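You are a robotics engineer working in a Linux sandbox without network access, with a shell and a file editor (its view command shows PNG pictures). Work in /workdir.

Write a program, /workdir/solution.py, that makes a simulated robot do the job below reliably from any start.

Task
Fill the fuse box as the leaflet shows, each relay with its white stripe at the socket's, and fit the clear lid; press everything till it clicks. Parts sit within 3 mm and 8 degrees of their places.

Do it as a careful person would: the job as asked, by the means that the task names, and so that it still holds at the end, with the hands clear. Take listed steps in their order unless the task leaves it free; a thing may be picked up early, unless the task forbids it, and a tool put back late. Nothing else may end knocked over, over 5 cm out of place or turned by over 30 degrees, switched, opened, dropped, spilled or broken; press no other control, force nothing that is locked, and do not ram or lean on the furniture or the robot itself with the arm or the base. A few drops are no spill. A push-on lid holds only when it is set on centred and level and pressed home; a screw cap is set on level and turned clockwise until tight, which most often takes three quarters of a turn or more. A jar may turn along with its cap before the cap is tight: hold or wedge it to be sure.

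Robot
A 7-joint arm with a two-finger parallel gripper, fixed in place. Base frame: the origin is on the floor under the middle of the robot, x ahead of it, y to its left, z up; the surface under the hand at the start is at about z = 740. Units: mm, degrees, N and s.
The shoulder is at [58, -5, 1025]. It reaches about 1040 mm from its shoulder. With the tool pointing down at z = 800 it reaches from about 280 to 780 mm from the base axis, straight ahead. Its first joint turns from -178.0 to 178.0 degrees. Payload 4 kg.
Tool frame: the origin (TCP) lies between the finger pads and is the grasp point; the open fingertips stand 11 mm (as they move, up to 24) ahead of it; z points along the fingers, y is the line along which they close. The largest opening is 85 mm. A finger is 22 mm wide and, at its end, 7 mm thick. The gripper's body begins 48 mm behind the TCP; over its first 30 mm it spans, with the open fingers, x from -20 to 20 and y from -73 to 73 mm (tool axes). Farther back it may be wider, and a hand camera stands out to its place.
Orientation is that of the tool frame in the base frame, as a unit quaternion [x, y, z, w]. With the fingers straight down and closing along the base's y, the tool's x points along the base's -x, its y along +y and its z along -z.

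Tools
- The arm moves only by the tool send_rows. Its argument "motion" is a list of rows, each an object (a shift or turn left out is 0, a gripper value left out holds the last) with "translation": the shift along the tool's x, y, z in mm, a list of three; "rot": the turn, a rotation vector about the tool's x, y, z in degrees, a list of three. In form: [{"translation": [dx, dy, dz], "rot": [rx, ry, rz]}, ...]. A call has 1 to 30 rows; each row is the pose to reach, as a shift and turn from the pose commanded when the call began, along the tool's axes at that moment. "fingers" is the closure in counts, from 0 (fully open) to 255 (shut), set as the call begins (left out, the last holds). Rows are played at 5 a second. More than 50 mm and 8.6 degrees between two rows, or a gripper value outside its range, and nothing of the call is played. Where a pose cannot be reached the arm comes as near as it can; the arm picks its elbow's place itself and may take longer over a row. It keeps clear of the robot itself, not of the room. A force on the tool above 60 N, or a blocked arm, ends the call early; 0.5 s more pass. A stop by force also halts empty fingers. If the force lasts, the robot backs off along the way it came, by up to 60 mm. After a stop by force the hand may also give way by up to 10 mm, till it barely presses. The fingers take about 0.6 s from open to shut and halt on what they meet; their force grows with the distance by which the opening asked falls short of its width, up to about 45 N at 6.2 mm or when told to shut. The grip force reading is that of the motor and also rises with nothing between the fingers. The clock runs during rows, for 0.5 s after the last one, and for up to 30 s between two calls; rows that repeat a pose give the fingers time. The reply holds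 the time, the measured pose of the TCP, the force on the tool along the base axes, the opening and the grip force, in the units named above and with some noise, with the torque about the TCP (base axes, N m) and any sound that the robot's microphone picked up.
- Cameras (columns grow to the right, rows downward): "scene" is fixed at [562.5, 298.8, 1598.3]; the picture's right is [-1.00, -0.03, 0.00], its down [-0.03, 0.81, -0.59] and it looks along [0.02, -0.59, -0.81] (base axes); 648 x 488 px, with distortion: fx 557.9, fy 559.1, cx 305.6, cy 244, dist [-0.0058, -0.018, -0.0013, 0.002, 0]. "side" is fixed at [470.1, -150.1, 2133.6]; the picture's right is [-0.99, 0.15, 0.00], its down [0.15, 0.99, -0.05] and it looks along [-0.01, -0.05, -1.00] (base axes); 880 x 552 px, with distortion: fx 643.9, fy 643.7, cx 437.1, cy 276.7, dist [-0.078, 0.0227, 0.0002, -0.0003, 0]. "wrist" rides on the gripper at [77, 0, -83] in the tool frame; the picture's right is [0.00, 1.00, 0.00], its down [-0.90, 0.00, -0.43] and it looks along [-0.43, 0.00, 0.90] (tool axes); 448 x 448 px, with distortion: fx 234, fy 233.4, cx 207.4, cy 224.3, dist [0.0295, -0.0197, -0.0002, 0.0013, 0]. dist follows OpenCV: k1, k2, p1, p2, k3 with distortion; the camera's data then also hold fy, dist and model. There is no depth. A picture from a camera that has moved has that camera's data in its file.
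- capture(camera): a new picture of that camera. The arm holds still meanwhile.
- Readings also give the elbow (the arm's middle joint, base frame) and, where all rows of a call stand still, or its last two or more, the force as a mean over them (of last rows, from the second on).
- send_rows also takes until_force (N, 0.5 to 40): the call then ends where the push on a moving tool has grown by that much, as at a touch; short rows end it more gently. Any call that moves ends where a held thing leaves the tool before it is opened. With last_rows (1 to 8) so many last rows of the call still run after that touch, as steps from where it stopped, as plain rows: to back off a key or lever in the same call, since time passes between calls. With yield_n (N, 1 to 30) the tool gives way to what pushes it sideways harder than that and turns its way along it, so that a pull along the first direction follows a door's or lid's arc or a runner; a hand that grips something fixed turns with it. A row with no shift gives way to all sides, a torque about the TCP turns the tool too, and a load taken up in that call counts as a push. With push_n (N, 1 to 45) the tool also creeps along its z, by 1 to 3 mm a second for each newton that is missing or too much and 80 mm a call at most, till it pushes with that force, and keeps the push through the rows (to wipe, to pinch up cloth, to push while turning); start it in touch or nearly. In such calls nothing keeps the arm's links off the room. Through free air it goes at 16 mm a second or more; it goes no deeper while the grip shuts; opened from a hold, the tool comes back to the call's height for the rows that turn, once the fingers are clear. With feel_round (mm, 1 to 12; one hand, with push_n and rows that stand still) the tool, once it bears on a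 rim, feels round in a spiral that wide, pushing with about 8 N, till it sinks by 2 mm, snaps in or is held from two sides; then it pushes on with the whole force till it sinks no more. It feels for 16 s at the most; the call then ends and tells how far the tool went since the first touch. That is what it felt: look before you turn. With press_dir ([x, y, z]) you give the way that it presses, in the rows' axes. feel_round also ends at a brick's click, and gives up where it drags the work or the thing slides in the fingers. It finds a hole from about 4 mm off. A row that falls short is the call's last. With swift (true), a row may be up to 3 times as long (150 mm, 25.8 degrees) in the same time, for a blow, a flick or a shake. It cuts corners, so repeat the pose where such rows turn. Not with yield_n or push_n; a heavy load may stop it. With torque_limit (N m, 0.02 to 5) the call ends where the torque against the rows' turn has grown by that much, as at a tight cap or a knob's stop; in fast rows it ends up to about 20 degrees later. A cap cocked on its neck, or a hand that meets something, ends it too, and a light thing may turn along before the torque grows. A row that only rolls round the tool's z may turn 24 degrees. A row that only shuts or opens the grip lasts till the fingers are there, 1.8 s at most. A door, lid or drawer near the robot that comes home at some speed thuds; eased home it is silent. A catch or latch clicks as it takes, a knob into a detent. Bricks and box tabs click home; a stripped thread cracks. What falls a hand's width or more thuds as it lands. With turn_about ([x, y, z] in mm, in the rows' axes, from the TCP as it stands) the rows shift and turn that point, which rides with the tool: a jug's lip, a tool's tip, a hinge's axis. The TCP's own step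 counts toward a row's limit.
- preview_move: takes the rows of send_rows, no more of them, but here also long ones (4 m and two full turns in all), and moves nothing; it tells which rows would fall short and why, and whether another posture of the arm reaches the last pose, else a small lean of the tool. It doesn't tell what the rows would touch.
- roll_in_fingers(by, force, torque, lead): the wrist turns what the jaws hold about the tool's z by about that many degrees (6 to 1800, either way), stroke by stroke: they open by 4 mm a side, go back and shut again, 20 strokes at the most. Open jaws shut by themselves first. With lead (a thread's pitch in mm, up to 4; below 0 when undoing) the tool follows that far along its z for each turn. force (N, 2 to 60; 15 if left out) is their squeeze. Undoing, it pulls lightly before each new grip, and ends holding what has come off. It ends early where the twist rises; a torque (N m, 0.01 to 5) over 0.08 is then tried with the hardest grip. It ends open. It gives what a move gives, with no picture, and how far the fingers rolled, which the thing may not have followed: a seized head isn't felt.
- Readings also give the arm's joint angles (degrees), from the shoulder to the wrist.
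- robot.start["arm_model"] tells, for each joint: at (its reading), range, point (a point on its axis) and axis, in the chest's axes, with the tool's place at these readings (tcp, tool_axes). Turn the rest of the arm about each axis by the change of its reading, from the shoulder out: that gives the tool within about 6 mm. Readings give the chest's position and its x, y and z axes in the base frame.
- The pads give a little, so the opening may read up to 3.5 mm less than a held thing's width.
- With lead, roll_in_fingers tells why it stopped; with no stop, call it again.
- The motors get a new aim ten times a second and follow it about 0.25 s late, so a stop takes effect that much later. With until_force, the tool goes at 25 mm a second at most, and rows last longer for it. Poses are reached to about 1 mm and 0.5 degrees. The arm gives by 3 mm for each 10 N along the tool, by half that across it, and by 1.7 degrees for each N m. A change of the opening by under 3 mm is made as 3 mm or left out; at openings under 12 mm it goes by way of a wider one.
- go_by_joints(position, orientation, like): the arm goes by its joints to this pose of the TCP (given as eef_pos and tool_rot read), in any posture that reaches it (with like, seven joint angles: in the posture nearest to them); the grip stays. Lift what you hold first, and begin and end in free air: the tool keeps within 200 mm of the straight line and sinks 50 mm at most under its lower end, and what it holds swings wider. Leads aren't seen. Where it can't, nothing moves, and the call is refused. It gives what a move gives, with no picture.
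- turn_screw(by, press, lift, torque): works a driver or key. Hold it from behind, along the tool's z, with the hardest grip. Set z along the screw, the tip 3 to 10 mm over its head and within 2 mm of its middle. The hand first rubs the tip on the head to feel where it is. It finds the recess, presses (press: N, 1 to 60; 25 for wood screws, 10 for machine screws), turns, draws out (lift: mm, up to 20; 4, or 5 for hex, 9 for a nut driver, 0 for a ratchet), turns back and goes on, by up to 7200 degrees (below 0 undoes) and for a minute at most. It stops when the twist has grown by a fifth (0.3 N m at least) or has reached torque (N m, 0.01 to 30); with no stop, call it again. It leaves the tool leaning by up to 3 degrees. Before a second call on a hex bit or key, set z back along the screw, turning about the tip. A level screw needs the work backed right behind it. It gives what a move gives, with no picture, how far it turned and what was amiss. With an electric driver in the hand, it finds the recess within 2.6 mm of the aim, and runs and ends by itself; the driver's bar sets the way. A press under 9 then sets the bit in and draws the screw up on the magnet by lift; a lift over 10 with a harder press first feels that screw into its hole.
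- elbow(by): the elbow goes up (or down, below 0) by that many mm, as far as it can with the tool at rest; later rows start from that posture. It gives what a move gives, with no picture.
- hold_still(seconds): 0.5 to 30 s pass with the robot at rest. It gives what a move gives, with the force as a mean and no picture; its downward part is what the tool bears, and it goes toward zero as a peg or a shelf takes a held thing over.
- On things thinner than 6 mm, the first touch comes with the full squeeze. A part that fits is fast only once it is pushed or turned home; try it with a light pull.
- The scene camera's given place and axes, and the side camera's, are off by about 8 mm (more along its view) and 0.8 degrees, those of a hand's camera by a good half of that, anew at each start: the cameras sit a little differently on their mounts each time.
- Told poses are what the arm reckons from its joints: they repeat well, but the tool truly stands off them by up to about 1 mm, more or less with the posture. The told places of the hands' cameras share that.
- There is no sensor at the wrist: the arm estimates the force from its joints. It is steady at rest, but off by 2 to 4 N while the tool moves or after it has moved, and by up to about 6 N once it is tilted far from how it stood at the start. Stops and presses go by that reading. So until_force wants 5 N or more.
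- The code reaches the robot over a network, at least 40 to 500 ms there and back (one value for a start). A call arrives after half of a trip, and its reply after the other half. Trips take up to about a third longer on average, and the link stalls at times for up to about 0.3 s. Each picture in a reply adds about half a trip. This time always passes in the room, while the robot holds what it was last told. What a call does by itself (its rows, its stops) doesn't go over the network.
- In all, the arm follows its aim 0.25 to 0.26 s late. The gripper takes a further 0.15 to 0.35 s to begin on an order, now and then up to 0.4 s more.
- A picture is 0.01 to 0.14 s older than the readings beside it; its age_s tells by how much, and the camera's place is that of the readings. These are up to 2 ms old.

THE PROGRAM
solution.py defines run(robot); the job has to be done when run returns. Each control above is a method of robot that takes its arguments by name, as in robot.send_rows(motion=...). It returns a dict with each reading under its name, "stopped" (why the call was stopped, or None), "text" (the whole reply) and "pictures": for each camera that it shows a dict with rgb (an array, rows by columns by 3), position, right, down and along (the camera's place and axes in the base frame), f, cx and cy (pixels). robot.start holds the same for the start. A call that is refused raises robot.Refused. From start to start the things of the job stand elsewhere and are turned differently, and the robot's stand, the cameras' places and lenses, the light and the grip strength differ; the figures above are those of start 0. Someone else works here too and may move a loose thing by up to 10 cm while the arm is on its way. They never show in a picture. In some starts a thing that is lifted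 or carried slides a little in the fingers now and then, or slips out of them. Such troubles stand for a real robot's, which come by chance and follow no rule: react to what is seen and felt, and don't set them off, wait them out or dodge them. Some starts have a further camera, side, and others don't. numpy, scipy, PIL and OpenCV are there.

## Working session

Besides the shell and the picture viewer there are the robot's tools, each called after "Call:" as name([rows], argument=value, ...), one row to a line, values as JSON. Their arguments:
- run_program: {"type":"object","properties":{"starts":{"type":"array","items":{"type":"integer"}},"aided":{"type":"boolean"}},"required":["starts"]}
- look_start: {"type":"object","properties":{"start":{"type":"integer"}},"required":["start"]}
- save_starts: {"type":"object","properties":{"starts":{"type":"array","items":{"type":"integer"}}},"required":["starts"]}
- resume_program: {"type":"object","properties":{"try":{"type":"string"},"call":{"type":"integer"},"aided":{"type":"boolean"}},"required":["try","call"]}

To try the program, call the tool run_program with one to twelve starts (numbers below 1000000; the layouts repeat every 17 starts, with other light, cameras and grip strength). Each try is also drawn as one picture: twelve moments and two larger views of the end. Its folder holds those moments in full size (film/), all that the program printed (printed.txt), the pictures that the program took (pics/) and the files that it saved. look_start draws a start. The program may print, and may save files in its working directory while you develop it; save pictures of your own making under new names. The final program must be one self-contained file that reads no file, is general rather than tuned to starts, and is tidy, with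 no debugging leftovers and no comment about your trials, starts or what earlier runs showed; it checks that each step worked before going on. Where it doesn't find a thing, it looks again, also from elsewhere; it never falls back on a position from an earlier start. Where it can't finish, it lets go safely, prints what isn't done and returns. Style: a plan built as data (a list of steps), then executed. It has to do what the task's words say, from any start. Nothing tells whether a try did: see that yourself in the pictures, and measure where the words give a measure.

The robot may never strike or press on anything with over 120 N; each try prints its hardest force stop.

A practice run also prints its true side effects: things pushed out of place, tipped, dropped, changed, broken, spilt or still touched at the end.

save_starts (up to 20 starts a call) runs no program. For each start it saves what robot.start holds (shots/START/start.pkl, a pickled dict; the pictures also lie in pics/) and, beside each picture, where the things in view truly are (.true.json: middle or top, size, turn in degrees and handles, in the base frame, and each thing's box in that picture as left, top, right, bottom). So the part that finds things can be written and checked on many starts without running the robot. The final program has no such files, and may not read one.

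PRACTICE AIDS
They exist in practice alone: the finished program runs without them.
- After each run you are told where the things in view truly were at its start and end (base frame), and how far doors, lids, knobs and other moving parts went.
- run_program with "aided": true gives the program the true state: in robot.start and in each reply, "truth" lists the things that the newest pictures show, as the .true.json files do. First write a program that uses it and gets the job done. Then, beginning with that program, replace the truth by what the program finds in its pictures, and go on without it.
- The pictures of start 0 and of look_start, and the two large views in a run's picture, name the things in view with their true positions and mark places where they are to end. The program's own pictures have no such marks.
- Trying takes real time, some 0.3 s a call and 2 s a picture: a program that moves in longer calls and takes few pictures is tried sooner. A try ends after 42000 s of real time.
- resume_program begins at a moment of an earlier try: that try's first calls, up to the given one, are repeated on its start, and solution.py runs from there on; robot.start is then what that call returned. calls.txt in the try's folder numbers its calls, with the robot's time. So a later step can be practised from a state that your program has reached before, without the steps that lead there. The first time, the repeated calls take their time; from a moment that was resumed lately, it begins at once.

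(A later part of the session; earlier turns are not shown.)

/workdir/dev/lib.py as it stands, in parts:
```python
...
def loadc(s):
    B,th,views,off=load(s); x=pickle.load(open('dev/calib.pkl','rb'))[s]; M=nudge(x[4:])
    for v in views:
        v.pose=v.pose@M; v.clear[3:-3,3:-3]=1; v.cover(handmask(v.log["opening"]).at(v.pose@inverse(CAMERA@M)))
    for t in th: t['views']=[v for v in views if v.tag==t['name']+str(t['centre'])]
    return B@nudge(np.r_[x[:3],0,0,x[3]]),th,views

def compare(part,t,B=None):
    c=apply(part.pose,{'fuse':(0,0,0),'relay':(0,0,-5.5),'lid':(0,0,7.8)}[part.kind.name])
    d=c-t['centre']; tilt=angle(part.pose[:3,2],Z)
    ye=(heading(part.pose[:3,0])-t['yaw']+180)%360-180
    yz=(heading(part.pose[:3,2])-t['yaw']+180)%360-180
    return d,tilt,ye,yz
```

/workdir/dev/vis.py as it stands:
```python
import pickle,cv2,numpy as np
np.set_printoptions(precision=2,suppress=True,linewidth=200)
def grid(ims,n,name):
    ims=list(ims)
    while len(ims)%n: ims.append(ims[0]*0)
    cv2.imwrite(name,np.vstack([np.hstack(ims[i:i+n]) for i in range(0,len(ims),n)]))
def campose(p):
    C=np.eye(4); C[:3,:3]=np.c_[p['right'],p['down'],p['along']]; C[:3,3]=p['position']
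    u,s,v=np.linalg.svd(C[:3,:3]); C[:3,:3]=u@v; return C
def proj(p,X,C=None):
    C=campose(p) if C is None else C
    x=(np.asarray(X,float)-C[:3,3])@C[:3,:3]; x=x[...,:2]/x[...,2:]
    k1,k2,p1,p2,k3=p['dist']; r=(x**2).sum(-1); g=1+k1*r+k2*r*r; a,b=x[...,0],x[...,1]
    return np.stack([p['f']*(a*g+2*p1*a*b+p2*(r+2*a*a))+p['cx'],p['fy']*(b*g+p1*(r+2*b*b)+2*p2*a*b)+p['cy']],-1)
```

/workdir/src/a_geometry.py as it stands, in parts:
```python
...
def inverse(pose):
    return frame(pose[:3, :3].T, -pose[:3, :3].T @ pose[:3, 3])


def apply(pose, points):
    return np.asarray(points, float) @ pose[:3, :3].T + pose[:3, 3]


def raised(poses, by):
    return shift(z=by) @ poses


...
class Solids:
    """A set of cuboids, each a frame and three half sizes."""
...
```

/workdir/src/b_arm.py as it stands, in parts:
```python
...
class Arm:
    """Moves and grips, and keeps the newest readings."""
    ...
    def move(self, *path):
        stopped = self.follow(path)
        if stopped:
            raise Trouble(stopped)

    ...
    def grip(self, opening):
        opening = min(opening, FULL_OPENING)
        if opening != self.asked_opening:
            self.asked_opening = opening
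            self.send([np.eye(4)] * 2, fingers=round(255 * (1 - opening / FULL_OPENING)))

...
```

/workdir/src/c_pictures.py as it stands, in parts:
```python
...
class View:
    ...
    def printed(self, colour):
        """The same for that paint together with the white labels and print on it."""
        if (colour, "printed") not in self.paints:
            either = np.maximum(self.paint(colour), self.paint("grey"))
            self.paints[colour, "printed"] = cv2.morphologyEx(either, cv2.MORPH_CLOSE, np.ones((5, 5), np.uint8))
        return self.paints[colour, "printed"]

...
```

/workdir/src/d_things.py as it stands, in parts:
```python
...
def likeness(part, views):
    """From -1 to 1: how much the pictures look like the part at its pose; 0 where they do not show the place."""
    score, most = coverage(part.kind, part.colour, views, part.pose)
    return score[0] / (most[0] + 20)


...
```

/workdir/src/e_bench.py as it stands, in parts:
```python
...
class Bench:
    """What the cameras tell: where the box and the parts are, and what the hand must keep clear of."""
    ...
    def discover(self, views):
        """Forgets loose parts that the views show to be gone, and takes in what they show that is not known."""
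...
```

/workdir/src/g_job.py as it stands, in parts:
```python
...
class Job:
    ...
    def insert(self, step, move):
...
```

```bash
cd /workdir && ls runs/010_start9/pics | sed -n 1,400p | tr '\n' ' ' | cut -c1-900; sed -n 88,112p runs/010_start9/calls.txt | tr '\n' ';'; cat > dev/show.py <<'E'
import sys,glob,cv2,numpy as np
sys.path.insert(0,'/workdir/dev'); from vis import grid
run=glob.glob(f'/workdir/runs/{sys.argv[1]}*')[0]
fs=sorted(f for f in glob.glob(run+'/pics/*wrist.png'))
off=len(fs)-int([l for l in open(run+'/printed.txt') if l.startswith('calls')][0].split()[3])
ims=[]
for n in map(int,sys.argv[2:]):
    im=cv2.imread(fs[n-1+off]); cv2.putText(im,str(n),(5,20),0,.7,(0,255,255),2); ims.append(im)
grid(ims,min(3,len(ims)),'/workdir/v/a.png')
E
python dev/show.py 010_start9 30 31 32 33 34 35
```

```text
000_scene.json 000_scene.png 000_side.json 000_side.png 000_wrist.json 000_wrist.png 001_wrist.json 001_wrist.png 007_wrist.json 007_wrist.png 009_wrist.json 009_wrist.png 012_wrist.json 012_wrist.png 014_wrist.json 014_wrist.png 017_wrist.json 017_wrist.png 020_wrist.json 020_wrist.png 022_wrist.json 022_wrist.png 025_wrist.json 025_wrist.png 027_wrist.json 027_wrist.png 031_wrist.json 031_wrist.png 033_wrist.json 033_wrist.png 037_wrist.json 037_wrist.png 041_wrist.json 041_wrist.png 044_wrist.json 044_wrist.png 047_wrist.json 047_wrist.png 049_wrist.json 049_wrist.png 051_wrist.json 051_wrist.png 054_wrist.json 054_wrist.png 057_wrist.json 057_wrist.png 059_wrist.json 059_wrist.png 064_wrist.json 064_wrist.png 072_wrist.json 072_wrist.png 088_wrist.json 088_wrist.png 091_wrist.json 091_wrist.png 095_wrist.json 095_wrist.png 097_wrist.json 097_wrist.png 099_wrist.json 099_wrist.png 103
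88 187.1 s capture;89 191.6 s send_rows;90 191.7 s capture;91 199.7 s send_rows;92 201.1 s send_rows;93 201.2 s capture;94 202.4 s send_rows;95 203.4 s send_rows;96 204.4 s send_rows;97 205.4 s send_rows;98 207.7 s send_rows;99 208.8 s send_rows;100 209.8 s send_rows;101 210.8 s send_rows;102 212.4 s send_rows;103 214.0 s send_rows;104 215.2 s send_rows;105 217.1 s send_rows;106 219.3 s send_rows;107 219.4 s capture;108 221.3 s send_rows;109 221.4 s capture;110 227.9 s send_rows;111 228.0 s capture;112 236.2 s send_rows;
```

View /workdir/v/a.png

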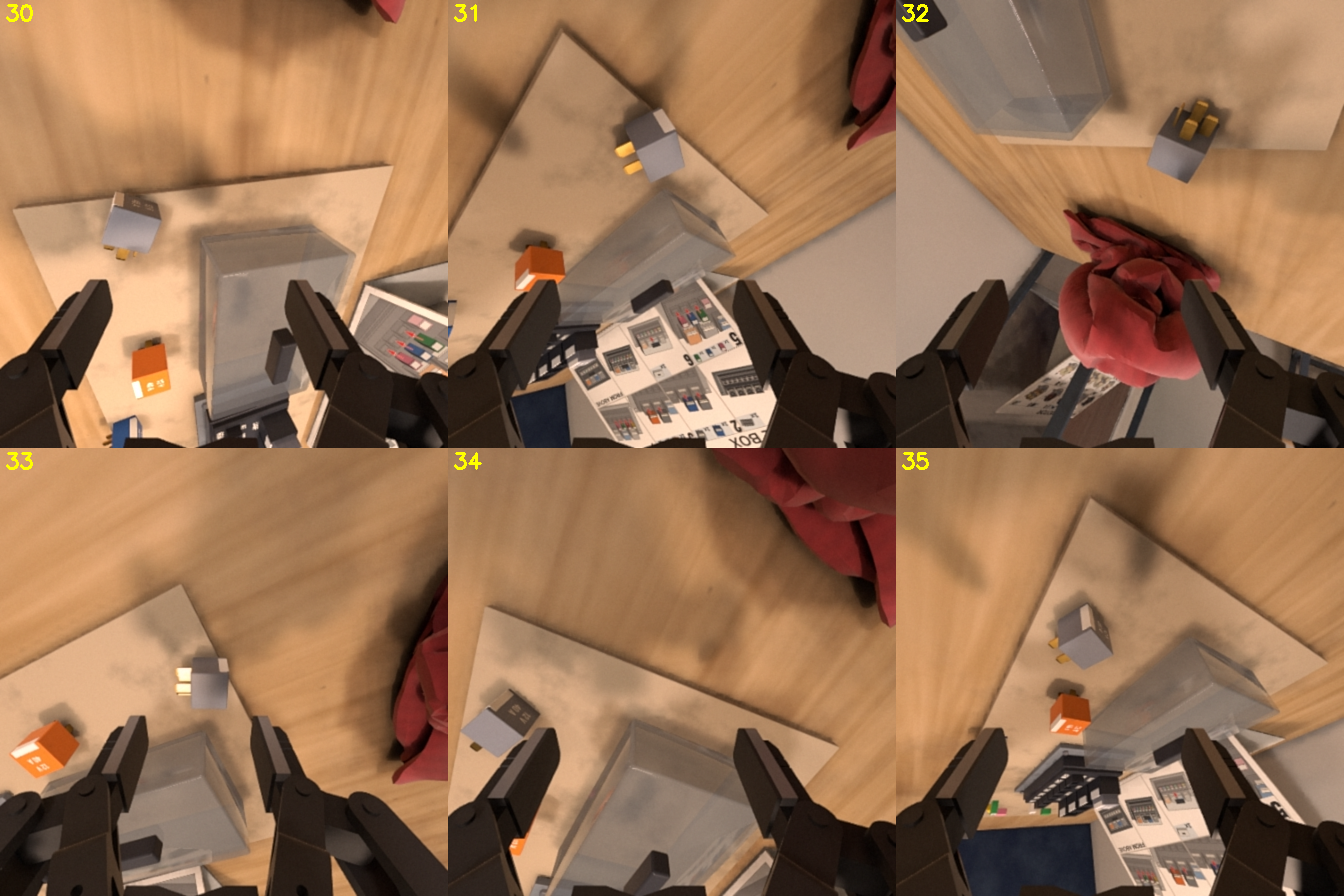

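```bash
cd /workdir && cat src/a_geometry.py src/b_arm.py > solution.py; cat >> solution.py <<'E'

def run(robot):
    arm=Arm(robot)
    def say(t):
        c=robot.capture(camera='wrist')
        print(t,arm.state['eef_pos'],arm.opening,[(x['centre'],x['yaw'],x['tilt']) for x in c['truth'] if x['name']=='grey relay'])
    say('at')
    for o in (46,42,38,34,0):
        arm.grip(o); say(o)
E
```

```text
(no output)
```

Call:
resume_program(try="010_start9", call=101, aided=true)

```text
start 9: the program ran to its end; ended at 219 s after 11 calls; force stops 0; side effects: none; picture: runs/012_start9/film.png
truly, at the start (base frame, mm): grey relay middle [511.0, 395.0, 767.0], turned -90.0 degrees; blue relay middle [465.0, 215.0, 763.0], turned -180.0 degrees; grey relay middle [515.0, 468.0, 763.0], turned 2.0 degrees; orange relay middle [511.0, 335.0, 767.0], turned -90.0 degrees; yellow fuse middle [537.0, -104.0, 755.0], turned 22.0 degrees; red fuse middle [633.0, -14.0, 755.0], turned -78.0 degrees; green fuse middle [680.0, -157.0, 755.0], turned 89.0 degrees; pink fuse middle [497.0, -20.0, 755.0], turned 18.0 degrees; green fuse middle [536.0, -70.0, 761.0], turned -90.0 degrees; blue fuse middle [514.0, -240.0, 747.0], turned 108.0 degrees; pink fuse middle [565.0, -142.0, 755.0], turned -96.0 degrees; clear lid middle [612.0, 358.0, 781.0], turned 87.0 degrees; engine fuse box middle [611.0, 130.0, 777.0], turned -90.0 degrees; fuse box board middle [596.0, 130.0, 744.0], turned -90.0 degrees
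truly, at the end (base frame, mm): grey relay middle [638.0, 187.0, 800.0], turned -90.0 degrees; blue relay middle [465.0, 215.0, 763.0], turned -178.0 degrees; grey relay middle [480.0, 413.0, 763.0], turned -99.0 degrees; orange relay middle [511.0, 335.0, 767.0], turned -90.0 degrees; yellow fuse middle [537.0, -104.0, 755.0], turned 22.0 degrees; red fuse middle [633.0, -14.0, 755.0], turned -78.0 degrees; green fuse middle [680.0, -157.0, 755.0], turned 89.0 degrees; pink fuse middle [497.0, -20.0, 755.0], turned 18.0 degrees; green fuse middle [536.0, -70.0, 761.0], turned -90.0 degrees; blue fuse middle [514.0, -240.0, 747.0], turned 108.0 degrees; pink fuse middle [565.0, -142.0, 755.0], turned -96.0 degrees; clear lid middle [612.0, 358.0, 781.0], turned 87.0 degrees; red t-shirt middle [591.0, 679.0, 793.0], its own corners (two of the hem, then the upper outer ends) [[685.0, 652.0, 742.0], [637.0, 671.0, 741.0], [689.0, 761.0, 753.0], [669.0, 727.0, 744.0]], the middle of its top edge [566.0, 677.0, 833.0], 11% lying open; fuse box board middle [596.0, 130.0, 744.0], turned -90.0 degrees; engine fuse box middle [611.0, 130.0, 777.0], turned -90.0 degrees
at [514.8, 467.7, 774.5] 54.1 [([638.0, 187.0, 800.0], -90.0, 1), ([480.0, 413.0, 763.0], -99.0, 90)]
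46 [514.7, 467.8, 774.5] 46.1 [([638.0, 187.0, 800.0], -90.0, 1), ([480.0, 413.0, 763.0], -99.0, 90)]
42 [514.7, 467.8, 774.5] 41.9 [([638.0, 187.0, 800.0], -90.0, 1), ([480.0, 413.0, 763.0], -99.0, 90)]
38 [514.7, 467.8, 774.5] 38.1 [([638.0, 187.0, 800.0], -90.0, 1), ([480.0, 413.0, 763.0], -99.0, 90)]
34 [514.7, 467.8, 774.5] 33.9 [([638.0, 187.0, 800.0], -90.0, 1), ([480.0, 413.0, 763.0], -99.0, 90)]
0 [514.7, 467.8, 774.5] 0.0 [([638.0, 187.0, 800.0], -90.0, 1), ([480.0, 413.0, 763.0], -99.0, 90)]
```

```bash
cd /workdir && cat src/a_geometry.py src/b_arm.py > solution.py; cat >> solution.py <<'E'

def run(robot):
    arm=Arm(robot)
    def say(t):
        c=robot.capture(camera='wrist')
        print(t,arm.state['eef_pos'],arm.opening,[(x['centre'],x['yaw'],x['tilt']) for x in c['truth'] if x['name']=='grey relay' and x['tilt']>5])
    say('at')
    for o in range(4):
        arm.move(raised(arm.pose,-12)); say(o)
E
```

```text
(no output)
```

Call:
resume_program(try="010_start9", call=92, aided=true)

```text
start 9: the program ran to its end; ended at 206 s after 9 calls; force stops 0; side effects: none; picture: runs/013_start9/film.png
truly, at the start (base frame, mm): grey relay middle [511.0, 395.0, 767.0], turned -90.0 degrees; blue relay middle [465.0, 215.0, 763.0], turned -180.0 degrees; grey relay middle [515.0, 468.0, 763.0], turned 2.0 degrees; orange relay middle [511.0, 335.0, 767.0], turned -90.0 degrees; yellow fuse middle [537.0, -104.0, 755.0], turned 22.0 degrees; red fuse middle [633.0, -14.0, 755.0], turned -78.0 degrees; green fuse middle [680.0, -157.0, 755.0], turned 89.0 degrees; pink fuse middle [497.0, -20.0, 755.0], turned 18.0 degrees; green fuse middle [536.0, -70.0, 761.0], turned -90.0 degrees; blue fuse middle [514.0, -240.0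, 747.0], turned 108.0 degrees; pink fuse middle [565.0, -142.0, 755.0], turned -96.0 degrees; clear lid middle [612.0, 358.0, 781.0], turned 87.0 degrees; engine fuse box middle [611.0, 130.0, 777.0], turned -90.0 degrees; fuse box board middle [596.0, 130.0, 744.0], turned -90.0 degrees
truly, at the end (base frame, mm): grey relay middle [638.0, 187.0, 800.0], turned -90.0 degrees; blue relay middle [465.0, 215.0, 763.0], turned -178.0 degrees; grey relay middle [480.0, 413.0, 763.0], turned -99.0 degrees; orange relay middle [511.0, 335.0, 767.0], turned -90.0 degrees; yellow fuse middle [537.0, -104.0, 755.0], turned 22.0 degrees; red fuse middle [633.0, -14.0, 755.0], turned -78.0 degrees; green fuse middle [680.0, -157.0, 755.0], turned 89.0 degrees; pink fuse middle [497.0, -20.0, 755.0], turned 18.0 degrees; green fuse middle [536.0, -70.0, 761.0], turned -90.0 degrees; blue fuse middle [514.0, -240.0, 747.0], turned 108.0 degrees; pink fuse middle [565.0, -142.0, 755.0], turned -96.0 degrees; clear lid middle [612.0, 358.0, 781.0], turned 87.0 degrees; red t-shirt middle [591.0, 679.0, 793.0], its own corners (two of the hem, then the upper outer ends) [[685.0, 652.0, 742.0], [637.0, 671.0, 741.0], [689.0, 761.0, 753.0], [669.0, 727.0, 744.0]], the middle of its top edge [566.0, 677.0, 833.0], 11% lying open; fuse box board middle [596.0, 130.0, 744.0], turned -90.0 degrees; engine fuse box middle [611.0, 130.0, 777.0], turned -90.0 degrees
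at [514.4, 468.4, 834.8] 54.1 [([515.0, 468.0, 763.0], 2.0, 90)]
0 [514.1, 467.6, 822.9] 54.1 [([482.0, 416.0, 763.0], -117.0, 90)]
1 [514.5, 468.0, 811.1] 54.1 [([480.0, 413.0, 763.0], -99.0, 90)]
2 [514.6, 468.1, 799.1] 54.1 [([480.0, 413.0, 763.0], -99.0, 90)]
3 [514.5, 468.4, 787.4] 54.1 [([480.0, 413.0, 763.0], -99.0, 90)]
```

```bash
cd /workdir && cat > dev/survey_test.py <<'E'
from lib import *
import lib
class FakeArm: pass
for s in map(int,sys.argv[1:]):
    B,th,views=loadc(s); vs=[v for v in views if v.tag in('box','survey')]
    b=Bench.__new__(Bench); b.box=B; b.clutter=Solids(); b.surveyed=False; b.parts=[]
    rej=[]; orig=lib.locate
    def loc(kind,colour,views,place,ground):
        p,su=orig(kind,colour,views,place,ground); li=likeness(p,views); p.su=su; p.li=li
        if not(li>.45 and su>.15): rej.append(f"{p}{apply(inverse(B),p.place).round()[:2]} {li:.2f} {su:.2f}")
        return p,su
    lib.locate=loc; t0=time.time(); b.discover(vs); lib.locate=orig
    print(s,len(b.parts),f'{time.time()-t0:.0f}s','clutter',[apply(inverse(B),f[:3,3]).round()[:2].tolist() for f in b.clutter.frames]); left=list(b.parts); line=''
    for t in th:
        if 'size' not in t or 'box' in t['name']: continue
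        col,k=t['name'].split(); col={'white':'grey','clear':'grey'}.get(col,col)
        c=[p for p in left if p.colour==col and p.kind.name==k and np.linalg.norm(compare(p,t)[0])<20]
        if not c: print('   MISSING',t['name'],apply(inverse(B),t['centre']).round(),t['tilt']); continue
        left.remove(c[0]); d,tilt,_,_=compare(c[0],t); line+=f" {col[:2]}{k[0]}:{np.linalg.norm(d):.1f}/{c[0].li:.2f}/{c[0].su:.2f}"+('!' if abs(tilt-t['tilt'])>10 else '')
    print('  ',line); print('   extra',[f"{p}{apply(inverse(B),p.place).round()} {p.li:.2f} {p.su:.2f}" for p in left],'rej',rej)
E
(python dev/survey_test.py 5 6 10 > /tmp/a.txt 2>&1 &  python dev/survey_test.py 11 13 14 15 > /tmp/b.txt 2>&1; wait); cat /tmp/a.txt /tmp/b.txt | cut -c1-700
```

```text
5 11 16s clutter [[-481.0, 1.0]]
   MISSING orange relay [-205. -101.   16.] 0
   MISSING yellow fuse [ 237. -122.    4.] 90
    grr:1.6/0.95/0.62 blr:1.2/0.94/0.71 grr:2.0/0.93/0.60 ref:0.7/0.97/0.70 grf:1.5/0.87/0.65 pif:0.7/0.88/0.71 grf:1.5/0.87/0.66 blf:1.6/0.93/0.70 pif:0.3/0.85/0.59 grl:1.7/0.86/0.59 grf:1.5/0.73/0.60
   extra [] rej ['yellow fuse[ 237. -122.] 0.35 0.71', 'blue relay[ 304. -173.] 0.10 -0.19', 'orange relay[-205. -100.] 0.41 0.66', 'orange relay[-205. -100.] 0.41 0.66', 'orange relay[-205. -100.] 0.41 0.66', 'grey relay[  -6. -140.] -0.60 -0.33', 'grey relay[-59. 150.] 0.97 0.09', 'grey fuse[-76. 144.] 0.96 0.02', 'grey relay[ -48. -136.] -0.43 -0.32', 'grey fuse[ -57. -147.] 0.07 -0.29', 'grey relay[  47. -147.] -0.42 -0.34', 'grey fuse[  55. -147.] 0.13 -0.26', 'grey relay[  41. -147.] -0.17 -0.37', 'grey fuse[  52. -142.] 0.25 -0.16', 'grey relay[214.  13.] -0.34 0.02', 'grey relay[-144.  155.] 0.98 -0.05', 'grey fuse[-139.  147.] 0.98 -0.09', 'grey relay[ -42. -144.] -0.48 -0.33', 'gre
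6 12 15s clutter [[-482.0, -2.0]]
   MISSING orange relay [-206. -100.   18.] 0
    grr:0.2/0.95/0.51 blr:1.1/0.93/0.54 grr:1.7/0.91/0.36 yef:0.9/0.75/0.65 ref:1.0/0.96/0.55 grf:0.6/0.88/0.49 pif:0.3/0.92/0.52 grf:0.4/0.90/0.54 blf:0.9/0.94/0.64 pif:0.6/0.95/0.51 grl:1.0/0.93/0.46 grf:0.7/0.76/0.54
   extra [] rej ['blue fuse[ -80. -197.] 0.89 0.03', 'blue relay[ 285. -134.] 0.14 -0.43', 'orange relay[-205. -100.] 0.42 0.53', 'orange relay[-205. -100.] 0.42 0.53', 'orange relay[-205. -100.] 0.42 0.54', 'grey relay[  -6. -144.] -0.41 -0.42', 'grey fuse[  13. -141.] 0.11 -0.26', 'grey fuse[-260. -101.] 0.97 0.09', 'grey fuse[-311.  -35.] 0.90 0.06', 'grey relay[ -16. -144.] -0.60 -0.30', 'grey fuse[ -55. -146.] -0.15 -0.31', 'grey relay[  40. -135.] -0.29 -0.52', 'grey fuse[  52. -143.] 0.16 -0.27', 'grey relay[206.  13.] -0.48 0.24', 'grey fuse[  -6. -142.] 0.07 -0.26', 'grey fuse[ -45. -146.] -0.21 -0.36', 'grey fuse[ 53. 141.] 0.99 0.10', 'grey fuse[   3. -142.] 0.26 -0.27', 'grey fus
10 12 10s clutter [[-481.0, -2.0]]
   MISSING red fuse [150.   5.  11.] 0
    grr:1.2/0.96/0.59 blr:0.7/0.94/0.61 grr:0.9/0.88/0.42 orr:0.8/0.62/0.65 yef:0.7/0.92/0.55 grf:0.6/0.89/0.56 pif:0.4/0.83/0.52 grf:0.6/0.88/0.60 blf:0.6/0.90/0.61 pif:0.6/0.98/0.58 grl:0.7/0.88/0.53 grf:0.9/0.72/0.58
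   extra [] rej ['red fuse[150.   5.] 0.34 0.62', 'blue relay[ 320. -173.] 0.18 -0.40', 'grey fuse[-346. -181.] 0.93 0.06', 'grey relay[205.  13.] -0.53 0.23', 'grey relay[   2. -146.] -0.54 -0.41', 'grey fuse[  -9. -142.] -0.15 -0.19', 'grey relay[   4. -148.] -0.53 -0.33', 'grey fuse[  10. -142.] -0.10 -0.13']
11 15 11s clutter [[-478.0, 1.0]]
    grr:0.8/0.96/0.65 blr:0.3/0.94/0.69 grr:0.8/0.93/0.57 orr:1.0/0.64/0.68 yef:1.1/0.88/0.70 ref:1.2/0.93/0.72 grf:1.0/0.95/0.64 pif:0.8/0.95/0.67 grf:1.1/0.93/0.70 blf:1.5/0.96/0.71 pif:1.1/0.97/0.58 grl:1.0/0.94/0.59 grf:0.8/0.67/0.64
   extra ['grey relay[-74. 149.  24.] 0.94 0.20', 'grey fuse[-106.  142.   21.] 0.97 0.16'] rej ['blue relay[338. -75.] 0.31 -0.35', 'lid[-261.  -24.] -0.55 -0.53', 'grey relay[211.  13.] -0.51 0.04', 'grey relay[-110.  147.] 0.99 0.04']
13 13 10s clutter [[-508.0, 2.0]]
    grr:0.8/0.96/0.48 blr:0.7/0.93/0.58 grr:0.2/0.91/0.39 orr:0.5/0.51/0.51 yef:0.7/0.84/0.64 ref:1.0/0.95/0.55 grf:0.6/0.87/0.41 pif:0.9/0.98/0.47 grf:0.6/0.55/0.52 blf:0.6/0.96/0.57 pif:1.4/0.98/0.51 grl:0.5/0.94/0.39 grf:1.4/0.76/0.54
   extra [] rej ['blue fuse[-155. -133.] 0.96 0.13', 'blue relay[321. -79.] 0.26 -0.39', 'grey fuse[-265. -105.] 0.97 0.15', 'grey relay[207.  13.] -0.36 0.25']
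14 12 11s clutter [[-481.0, -2.0]]
   MISSING green fuse [200. -76.  13.] 0
    grr:1.6/0.97/0.54 blr:1.9/0.92/0.56 grr:2.5/0.93/0.51 orr:1.6/0.51/0.60 yef:2.5/0.91/0.53 ref:2.0/0.92/0.54 grf:2.1/0.80/0.50 pif:2.1/0.97/0.49 blf:2.2/0.95/0.56 pif:3.1/0.97/0.48 grl:2.0/0.93/0.41 grf:2.0/0.76/0.54
   extra [] rej ['green fuse[200. -75.] 0.43 0.54', 'blue relay[310. -74.] 0.18 -0.41', 'grey fuse[-325. -178.] 0.97 0.10', 'grey relay[208.  14.] -0.50 0.30', 'grey relay[  -4. -148.] -0.63 -0.42', 'grey fuse[  -8. -142.] -0.25 -0.23', 'grey fuse[  14. -148.] -0.15 -0.20']
15 12 12s clutter [[-477.0, 0.0]]
   MISSING orange relay [-204. -100.   18.] 0
    grr:0.5/0.96/0.47 blr:0.9/0.94/0.40 grr:4.4/0.93/0.31 yef:1.7/0.87/0.57 ref:1.1/0.89/0.47 grf:1.2/0.88/0.43 pif:1.4/0.97/0.44 grf:1.2/0.86/0.44 blf:1.5/0.95/0.53 pif:0.9/0.98/0.46 grl:0.7/0.90/0.39 grf:0.7/0.75/0.51
   extra [] rej ['blue fuse[ -73. -145.] 0.98 0.04', 'blue relay[ 262. -160.] 0.33 -0.38', 'orange relay[-205. -100.] 0.42 0.53', 'orange relay[-205. -100.] 0.42 0.52', 'orange relay[-205. -100.] 0.42 0.53', 'grey fuse[-260. -101.] 0.98 0.12', 'grey fuse[-290. -184.] 0.90 0.12', 'grey relay[210.  14.] -0.44 0.01', 'grey relay[  -2. -145.] -0.67 -0.45', 'grey fuse[  -8. -141.] -0.39 -0.29', 'grey relay[   1. -145.] -0.60 -0.45', 'grey fuse[  12. -140.] -0.31 -0.34', 'grey fuse[-205. -111.] -0.41 0.02']
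```

```bash
cd /workdir && wc -l src/*.py dev/*.py && cat src/a_geometry.py src/b_arm.py
```

```text
   152 src/a_geometry.py
   263 src/b_arm.py
   169 src/c_pictures.py
   228 src/d_things.py
   313 src/e_bench.py
   143 src/f_planner.py
   215 src/g_job.py
    45 dev/ba.py
    85 dev/base.py
    13 dev/calib.py
    12 dev/crops.py
    20 dev/dims.py
    35 dev/e1.py
    42 dev/e2.py
    56 dev/e3.py
    39 dev/e4.py
    50 dev/e5.py
    16 dev/head.py
    15 dev/layouts.py
    41 dev/lib.py
    16 dev/ortho.py
    23 dev/ortho2.py
    30 dev/plan_test.py
     9 dev/show.py
    20 dev/survey_test.py
    30 dev/t.py
    12 dev/t2.py
    70 dev/trace.py
    14 dev/vis.py
  2176 total
import copy
import itertools
import math
from dataclasses import dataclass

import cv2
import numpy as np
from scipy.spatial.transform import Rotation

# ---------------------------------------------------------------- geometry

X, Y, Z = np.eye(3)
CORNERS = np.array(list(itertools.product((-1.0, 1.0), repeat=3)))


def frame(rotation=None, place=(0, 0, 0)):
    result = np.eye(4)
    if rotation is not None:
        result[:3, :3] = rotation
    result[:3, 3] = place
    return result


def shift(x=0.0, y=0.0, z=0.0):
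    return frame(None, (x, y, z))


def turn(axis, degrees):
    return frame(Rotation.from_rotvec(np.asarray(axis, float) * math.radians(degrees)).as_matrix())


def nudge(values):
    """Frames from rows of three shifts (mm) and a rotation vector (degrees)."""
    values = np.asarray(values, float)
    rows = values.reshape(-1, 6)
    result = np.tile(np.eye(4), (len(rows), 1, 1))
    result[:, :3, :3], result[:, :3, 3] = Rotation.from_rotvec(rows[:, 3:], degrees=True).as_matrix(), rows[:, :3]
    return result.reshape(values.shape[:-1] + (4, 4))


def inverse(pose):
    return frame(pose[:3, :3].T, -pose[:3, :3].T @ pose[:3, 3])


def apply(pose, points):
    return np.asarray(points, float) @ pose[:3, :3].T + pose[:3, 3]


def raised(poses, by):
    return shift(z=by) @ poses


def unit(vectors):
    return vectors / np.maximum(np.linalg.norm(vectors, axis=-1, keepdims=True), 1e-9)


def rotation_vector(pose):
    return Rotation.from_matrix(pose[:3, :3]).as_rotvec(degrees=True)


def apart(a, b):
    """Distance and angle between two poses."""
    step = inverse(a) @ b
    return np.linalg.norm(step[:3, 3]), np.linalg.norm(rotation_vector(step))


def between(a, b, share):
    step = inverse(a) @ b
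    return a @ nudge(np.r_[step[:3, 3], rotation_vector(step)] * share)


def angle(a, b):
    return math.degrees(math.acos(np.clip(unit(a) @ unit(b), -1, 1)))


def swung(pose, axis, onto):
    """The pose, turned on the spot by the shortest way so that the axis comes to lie along onto."""
    return frame(turn(unit(np.cross(axis, onto)), angle(axis, onto))[:3, :3] @ pose[:3, :3], pose[:3, 3])


def heading(vector):
    return math.degrees(math.atan2(vector[1], vector[0]))


class Solids:
    """A set of cuboids, each a frame and three half sizes."""

    def __init__(self, frames=(), halves=()):
        self.frames = np.array(frames, float).reshape(-1, 4, 4)
        self.halves = np.array(halves, float).reshape(-1, 3)

    @classmethod
    def spans(cls, *spans):
        """From rows (x0, x1, y0, y1, z0, z1)."""
        spans = np.array(spans, float).reshape(-1, 3, 2)
        return cls([frame(None, s.mean(1)) for s in spans], np.abs(spans[..., 1] - spans[..., 0]) / 2)

    def __len__(self):
        return len(self.halves)

    def __add__(self, other):
        return Solids(np.concatenate([self.frames, other.frames]), np.concatenate([self.halves, other.halves]))

    def __getitem__(self, index):
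        return Solids(self.frames[index], self.halves[index])

    def at(self, pose):
        return Solids(pose @ self.frames, self.halves)

    def grown(self, margin):
        return Solids(self.frames, self.halves + margin)

    def corners(self):
        local = CORNERS * self.halves[:, None]
        return np.einsum("nij,nkj->nki", self.frames[:, :3, :3], local) + self.frames[:, None, :3, 3]

    def depths(self, eye, rays):
        """How far along each ray (n, 3) from the eye each cuboid is met; inf for a miss."""
        origin = np.einsum("mji,mj->mi", self.frames[:, :3, :3], eye - self.frames[:, :3, 3])
        along = np.einsum("mji,nj->nmi", self.frames[:, :3, :3], rays)
        along = np.where(np.abs(along) < 1e-9, 1e-9, along)
        a, b = (-self.halves - origin) / along, (self.halves - origin) / along
        near, far = np.minimum(a, b).max(-1), np.maximum(a, b).min(-1)
        return np.where((near <= far) & (near > 0), near, np.inf)

    def hide(self, eye, points):
        """Which points these cuboids hide from the eye."""
        if not len(self):
            return np.zeros(len(points), bool)
        return self.depths(eye, points - eye).min(1) < 1

    def gap(self, other, poses=None, enough=40.0):
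        """The least clearance to the other set (below 0: overlap), for each pose of this one."""
        poses = np.eye(4)[None] if poses is None else np.asarray(poses).reshape(-1, 4, 4)
        result = np.full(len(poses), enough)
        if not len(self) or not len(other):
            return result
        mine = poses[:, None] @ self.frames
        offset = np.einsum("oji,phoj->phoi", other.frames[:, :3, :3], mine[:, :, None, :3, 3] - other.frames[:, :3, 3])
        rough = np.linalg.norm(np.maximum(np.abs(offset) - other.halves, 0), axis=-1)
        p, h, o = np.nonzero(rough - np.linalg.norm(self.halves, axis=1)[:, None] < enough)
        if len(p):
            t, a, b = offset[p, h, o], self.halves[h], other.halves[o]
            axes = np.einsum("nji,njk->nki", other.frames[o, :3, :3], mine[p, h, :3, :3])
            crossed = np.cross(axes[:, :, None], np.eye(3)[None, None]).reshape(-1, 9, 3)
            lines = unit(np.concatenate([axes, np.broadcast_to(np.eye(3), axes.shape), crossed], 1))
            gaps = (np.abs(np.einsum("nli,ni->nl", lines, t)) - np.einsum("nli,ni->nl", np.abs(lines), b)
                    - np.einsum("nlk,nk->nl", np.abs(lines @ axes.transpose(0, 2, 1)), a))
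            gaps[np.linalg.norm(lines, axis=-1) < 0.5] = -np.inf
            np.minimum.at(result, p, gaps.max(1))
        return result


# ---------------------------------------------------------------- the arm

DOWN = turn(Y, 180)
CAMERA = frame([[0, -0.9028, -0.43], [1, 0, 0], [0, -0.43, 0.9028]], (77, 0, -83))
FULL_OPENING = 85.0
FINGER_HALF_WIDTH = 11.0
TOUCH_FORCE = 6.0


class Trouble(Exception):
    """Something did not go as planned; the message says what."""


def tip_depth(opening):
    """How far the fingertips stand ahead of the TCP."""
    return math.sqrt(57.15 ** 2 - (opening / 2 - 5.4) ** 2) - 33.0


def pads(opening, down_to=None):
    """The two finger pads; with down_to, the room that they sweep as they close to that opening."""
    inner = opening if down_to is None else down_to
    tip, half = max(tip_depth(opening), tip_depth(inner)), FINGER_HALF_WIDTH
    return Solids.spans(*[(-half, half, s * inner / 2, s * (opening / 2 + 7), tip - 38, tip) for s in (-1, 1)])


def knuckles(opening):
    tip, side = tip_depth(opening), opening / 2
    return Solids.spans(*[span for s in (-1, 1) for span in (
        (-12, 12, s * (side + 2), s * (side + 15), tip - 38, tip - 18),
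        (-20, 20, s * side, s * (side + 32), tip - 75, tip - 36))])


PALM = Solids.spans((-21, 21, -80, 80, -85, -44), (-21, 38, -80, 80, -85, -62))
HAND_BODY = Solids.spans(
    (-23, 23, -75, 75, -115, -46),
    (-41, 41, -41, 41, -145, -62),
    (-62, -35, -23, 23, -138, -82),
    (35, 110, -22, 22, -122, -68),
    (35, 94, -54, 54, -185, -135),
    (-50, 50, -50, 50, -360, -140))


def hand(opening):
    return pads(opening) + knuckles(opening) + HAND_BODY


class Kinematics:
    """The arm as a ball shoulder, an elbow and a ball wrist."""

    SWIVELS = np.arange(-50.0, 51.0, 5.0)

    def __init__(self, start):
        model = start["arm_model"]
        points = np.array(model["point"])
        self.shoulder = np.r_[points[0, :2], points[1, 2]] + start["chest position"]
        self.upper = np.linalg.norm(points[3] - points[1])
        self.fore = np.linalg.norm(points[5] - points[3])
        self.tool = np.linalg.norm(model["tcp"] - points[5])
        self.low, self.high = np.array(model["range"]).T
        self.low[3] = 12.0

    def pose(self, q):
        return (frame(None, self.shoulder) @ turn(Z, q[0]) @ turn(Y, q[1]) @ shift(z=self.upper)
                @ turn(Z, -q[2]) @ turn(Y, q[3]) @ shift(z=self.fore)
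                @ turn(Z, -q[4]) @ turn(Y, q[5]) @ turn(Z, 180 - q[6]) @ shift(z=self.tool))

    def joints(self, poses):
        """Joint angles (pose, swivel of the elbow, joint) and each solution's room to the limits."""
        poses = np.asarray(poses).reshape(-1, 4, 4)
        wrist = poses[:, :3, 3] - self.tool * poses[:, :3, 2] - self.shoulder
        reach = np.linalg.norm(wrist, axis=1, keepdims=True)
        line = wrist / reach
        foot = (self.upper ** 2 - self.fore ** 2 + reach ** 2) / (2 * reach)
        height = np.sqrt(np.maximum(self.upper ** 2 - foot ** 2, 1e-3))
        up = unit(Z - line[:, 2:] * line)
        swivel = np.radians(self.SWIVELS)[:, None]
        out = np.cos(swivel) * up[:, None] + np.sin(swivel) * np.cross(line, up)[:, None]
        elbow = (foot * line)[:, None] + height[:, None] * out
        upper, fore = unit(elbow), unit(wrist[:, None] - elbow)
        hinge = np.cross(out, line[:, None])
        rest = np.stack([np.cross(hinge, fore), hinge, fore], -2) @ (poses[:, None, :3, :3] * (-1, -1, 1))
        q = np.degrees(np.stack([
            np.arctan2(upper[..., 1], upper[..., 0]),
            np.arccos(np.clip(upper[..., 2], -1, 1)),
            -np.arctan2(hinge[..., 2], -np.cross(hinge, upper)[..., 2]),
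            np.arccos(np.clip((upper * fore).sum(-1), -1, 1)),
            -np.arctan2(rest[..., 1, 2], rest[..., 0, 2]),
            np.arccos(np.clip(rest[..., 2, 2], -1, 1)),
            -np.arctan2(rest[..., 2, 1], -rest[..., 2, 0])], -1))
        room = np.minimum(np.minimum(q - self.low, self.high - q).min(-1), q[..., 5] - 5)
        return q, np.where(reach < self.upper + self.fore, room, -90.0)

    def strain(self, poses):
        """Per pose and swivel: 0 for an easy posture, growing towards the limits, inf beyond them."""
        q, room = self.joints(poses)
        cost = (self.SWIVELS / 30) ** 2 + (np.maximum(25 - room, 0) / 10) ** 2
        return q, np.where(room > 4, cost, np.inf)

    def ease(self, *stages):
        """The strain of the best posture that serves all stages; each stage lists one pose per candidate."""
        solved = [self.strain(poses) for poses in stages]
        cost = np.max([c for _, c in solved], 0)
        for (a, _), (b, _) in zip(solved, solved[1:]):
            cost[np.abs(a - b).max(-1) > 70] = np.inf
        return cost.min(1)

    def posture(self, *poses):
        """Joint angles at the first pose from which the following ones are best reached, or None."""
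        q, cost = self.strain(poses)
        cost = cost.max(0)
        if len(poses) > 1:
            cost[np.abs(np.diff(q, axis=0)).max((0, 2)) > 70] = np.inf
        return q[0, cost.argmin()] if np.isfinite(cost.min()) else None

    def serves(self, joints, *poses):
        """Whether these joint angles are a posture for the first pose from which the others can be reached."""
        q, room = self.joints(poses)
        misfit = np.abs(q[0] - joints).max(-1)
        return misfit.min() < 20 and room[:, misfit.argmin()].min() > 4


class Arm:
    """Moves and grips, and keeps the newest readings."""

    def __init__(self, robot):
        self.robot = robot
        self.kinematics = Kinematics(robot.start)
        self.state = robot.start
        self.asked_opening = FULL_OPENING
        self.clicks = 0

    @property
    def pose(self):
        return frame(Rotation.from_quat(self.state["tool_rot"]).as_matrix(), self.state["eef_pos"])

    @property
    def opening(self):
        return self.state["opening"]

    @property
    def joints(self):
        return np.array(self.state["joint angles"])

    def send(self, steps, **options):
        """Plays steps given in the tool's frame, in one call."""
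        motion = [{"translation": step[:3, 3].tolist(), "rot": rotation_vector(step).tolist()} for step in steps]
        try:
            self.state = self.robot.send_rows(motion=motion, **options)
        except self.robot.Refused as refusal:
            raise Trouble(f"a move was refused: {refusal}") from None
        self.clicks += any(word in str(self.state.get("heard")) for word in ("snap", "click"))
        return self.state["stopped"]

    def follow(self, path, step=45.0, swing=8.0, rest=1, **options):
        """Goes through the poses on straight lines; returns why it was stopped, or None."""
        rows, here = [], self.pose
        for pose in path:
            distance, degrees = apart(here, pose)
            count = max(1, math.ceil(max(distance / step, degrees / swing)))
            rows += [between(here, pose, k / count) for k in range(1, count + 1)]
            here = pose
        rows += [here] * rest
        origin = self.pose
        for first in range(0, len(rows), 30):
            part = rows[first:first + 30]
            stopped = self.send([inverse(origin) @ row for row in part], **options)
            origin = part[-1]
            if stopped:
                return stopped
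            if apart(self.pose, origin)[0] > 15:
                return "the arm fell short"
        return None

    def move(self, *path):
        stopped = self.follow(path)
        if stopped:
            raise Trouble(stopped)

    def lower(self, goal, step):
        """Creeps towards the goal, step mm a row; returns whether it met something."""
        stopped = self.follow([goal], step, rest=0, until_force=TOUCH_FORCE)
        if stopped and "force" not in stopped:
            raise Trouble(stopped)
        return bool(stopped)

    def push(self, force, rows=6, **options):
        """Presses straight down with that force."""
        self.send([np.eye(4)] * rows, push_n=force, press_dir=(-self.pose[2, :3]).tolist(), **options)

    def settle(self, goal, within=0.25):
        """Works off what is left of the way to the goal."""
        for _ in range(3):
            distance, degrees = apart(self.pose, goal)
            if distance <= within and degrees <= 2 * within:
                return
            self.follow([goal])

    def grip(self, opening):
        opening = min(opening, FULL_OPENING)
        if opening != self.asked_opening:
            self.asked_opening = opening
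            self.send([np.eye(4)] * 2, fingers=round(255 * (1 - opening / FULL_OPENING)))

    def take_posture(self, pose, joints):
        try:
            self.state = self.robot.go_by_joints(
                position=pose[:3, 3].tolist(), like=joints.tolist(),
                orientation=Rotation.from_matrix(pose[:3, :3]).as_quat().tolist())
        except self.robot.Refused as refusal:
            return str(refusal)
        return self.state["stopped"]

    def route(self, goal, joints, moving, obstacles, margin):
        """Poses along a way, straight in the joints or by raised points, that keeps the margin; or None."""
        start = self.pose

        def over(pose, by):
            for inward in (0, 40, 80, 120):
                back = unit((self.kinematics.shoulder - pose[:3, 3]) * (1, 1, 0)) * inward
                higher = frame(None, back + (0, 0, by)) @ pose
                q = self.kinematics.posture(higher)
                if q is not None:
                    return [(higher, q)]
            return []

        def leg(a, b):
            count = max(2, math.ceil(np.abs(b[1] - a[1]).max() / 4), math.ceil(apart(a[0], b[0])[0] / 15))
            ends = [inverse(self.kinematics.pose(q)) @ pose for pose, q in (a, b)]
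            return [self.kinematics.pose(a[1] + (b[1] - a[1]) * s) @ between(*ends, s)
                    for s in np.linspace(0, 1, count + 1)[1:]]

        least = min(margin, *(moving.gap(obstacles, [start, goal]) - 1))
        for first, last in ((0, 0), (50, 0), (0, 50), (50, 50), (110, 50), (50, 110), (110, 110), (180, 180)):
            stops = ([(start, self.joints)] + (over(start, first) if first else [])
                     + (over(goal, last) if last else []) + [(goal, joints)])
            path = [pose for a, b in zip(stops, stops[1:]) for pose in leg(a, b)]
            if moving.gap(obstacles, path).min() >= least:
                return path
        return None

    def travel(self, goal, obstacles, load=Solids(), then=(), margin=20.0):
        """Goes to the goal through free air, in a posture that also serves the poses that follow."""
        joints = self.kinematics.posture(goal, *then)
        if joints is None:
            raise Trouble("a pose is out of reach")
        path = self.route(goal, joints, hand(self.opening) + load, obstacles, margin)
        if path is None:
            raise Trouble("there is no free way to a pose")
        rows, here = [], self.pose
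        for pose, after in zip(path, path[1:] + [None]):
            distance, degrees = (np.inf, np.inf) if after is None else apart(here, after)
            if distance > 36 or degrees > 8:
                rows.append(pose)
                here = pose
        stopped = self.follow(rows)
        if stopped and ("force" in stopped or (len(load) and self.opening < 8)):
            raise Trouble(stopped)
        if stopped or not self.kinematics.serves(self.joints, goal, *then):
            stopped = self.take_posture(goal, joints)
        if stopped:
            raise Trouble(stopped)
        self.settle(goal, 1.5)
```

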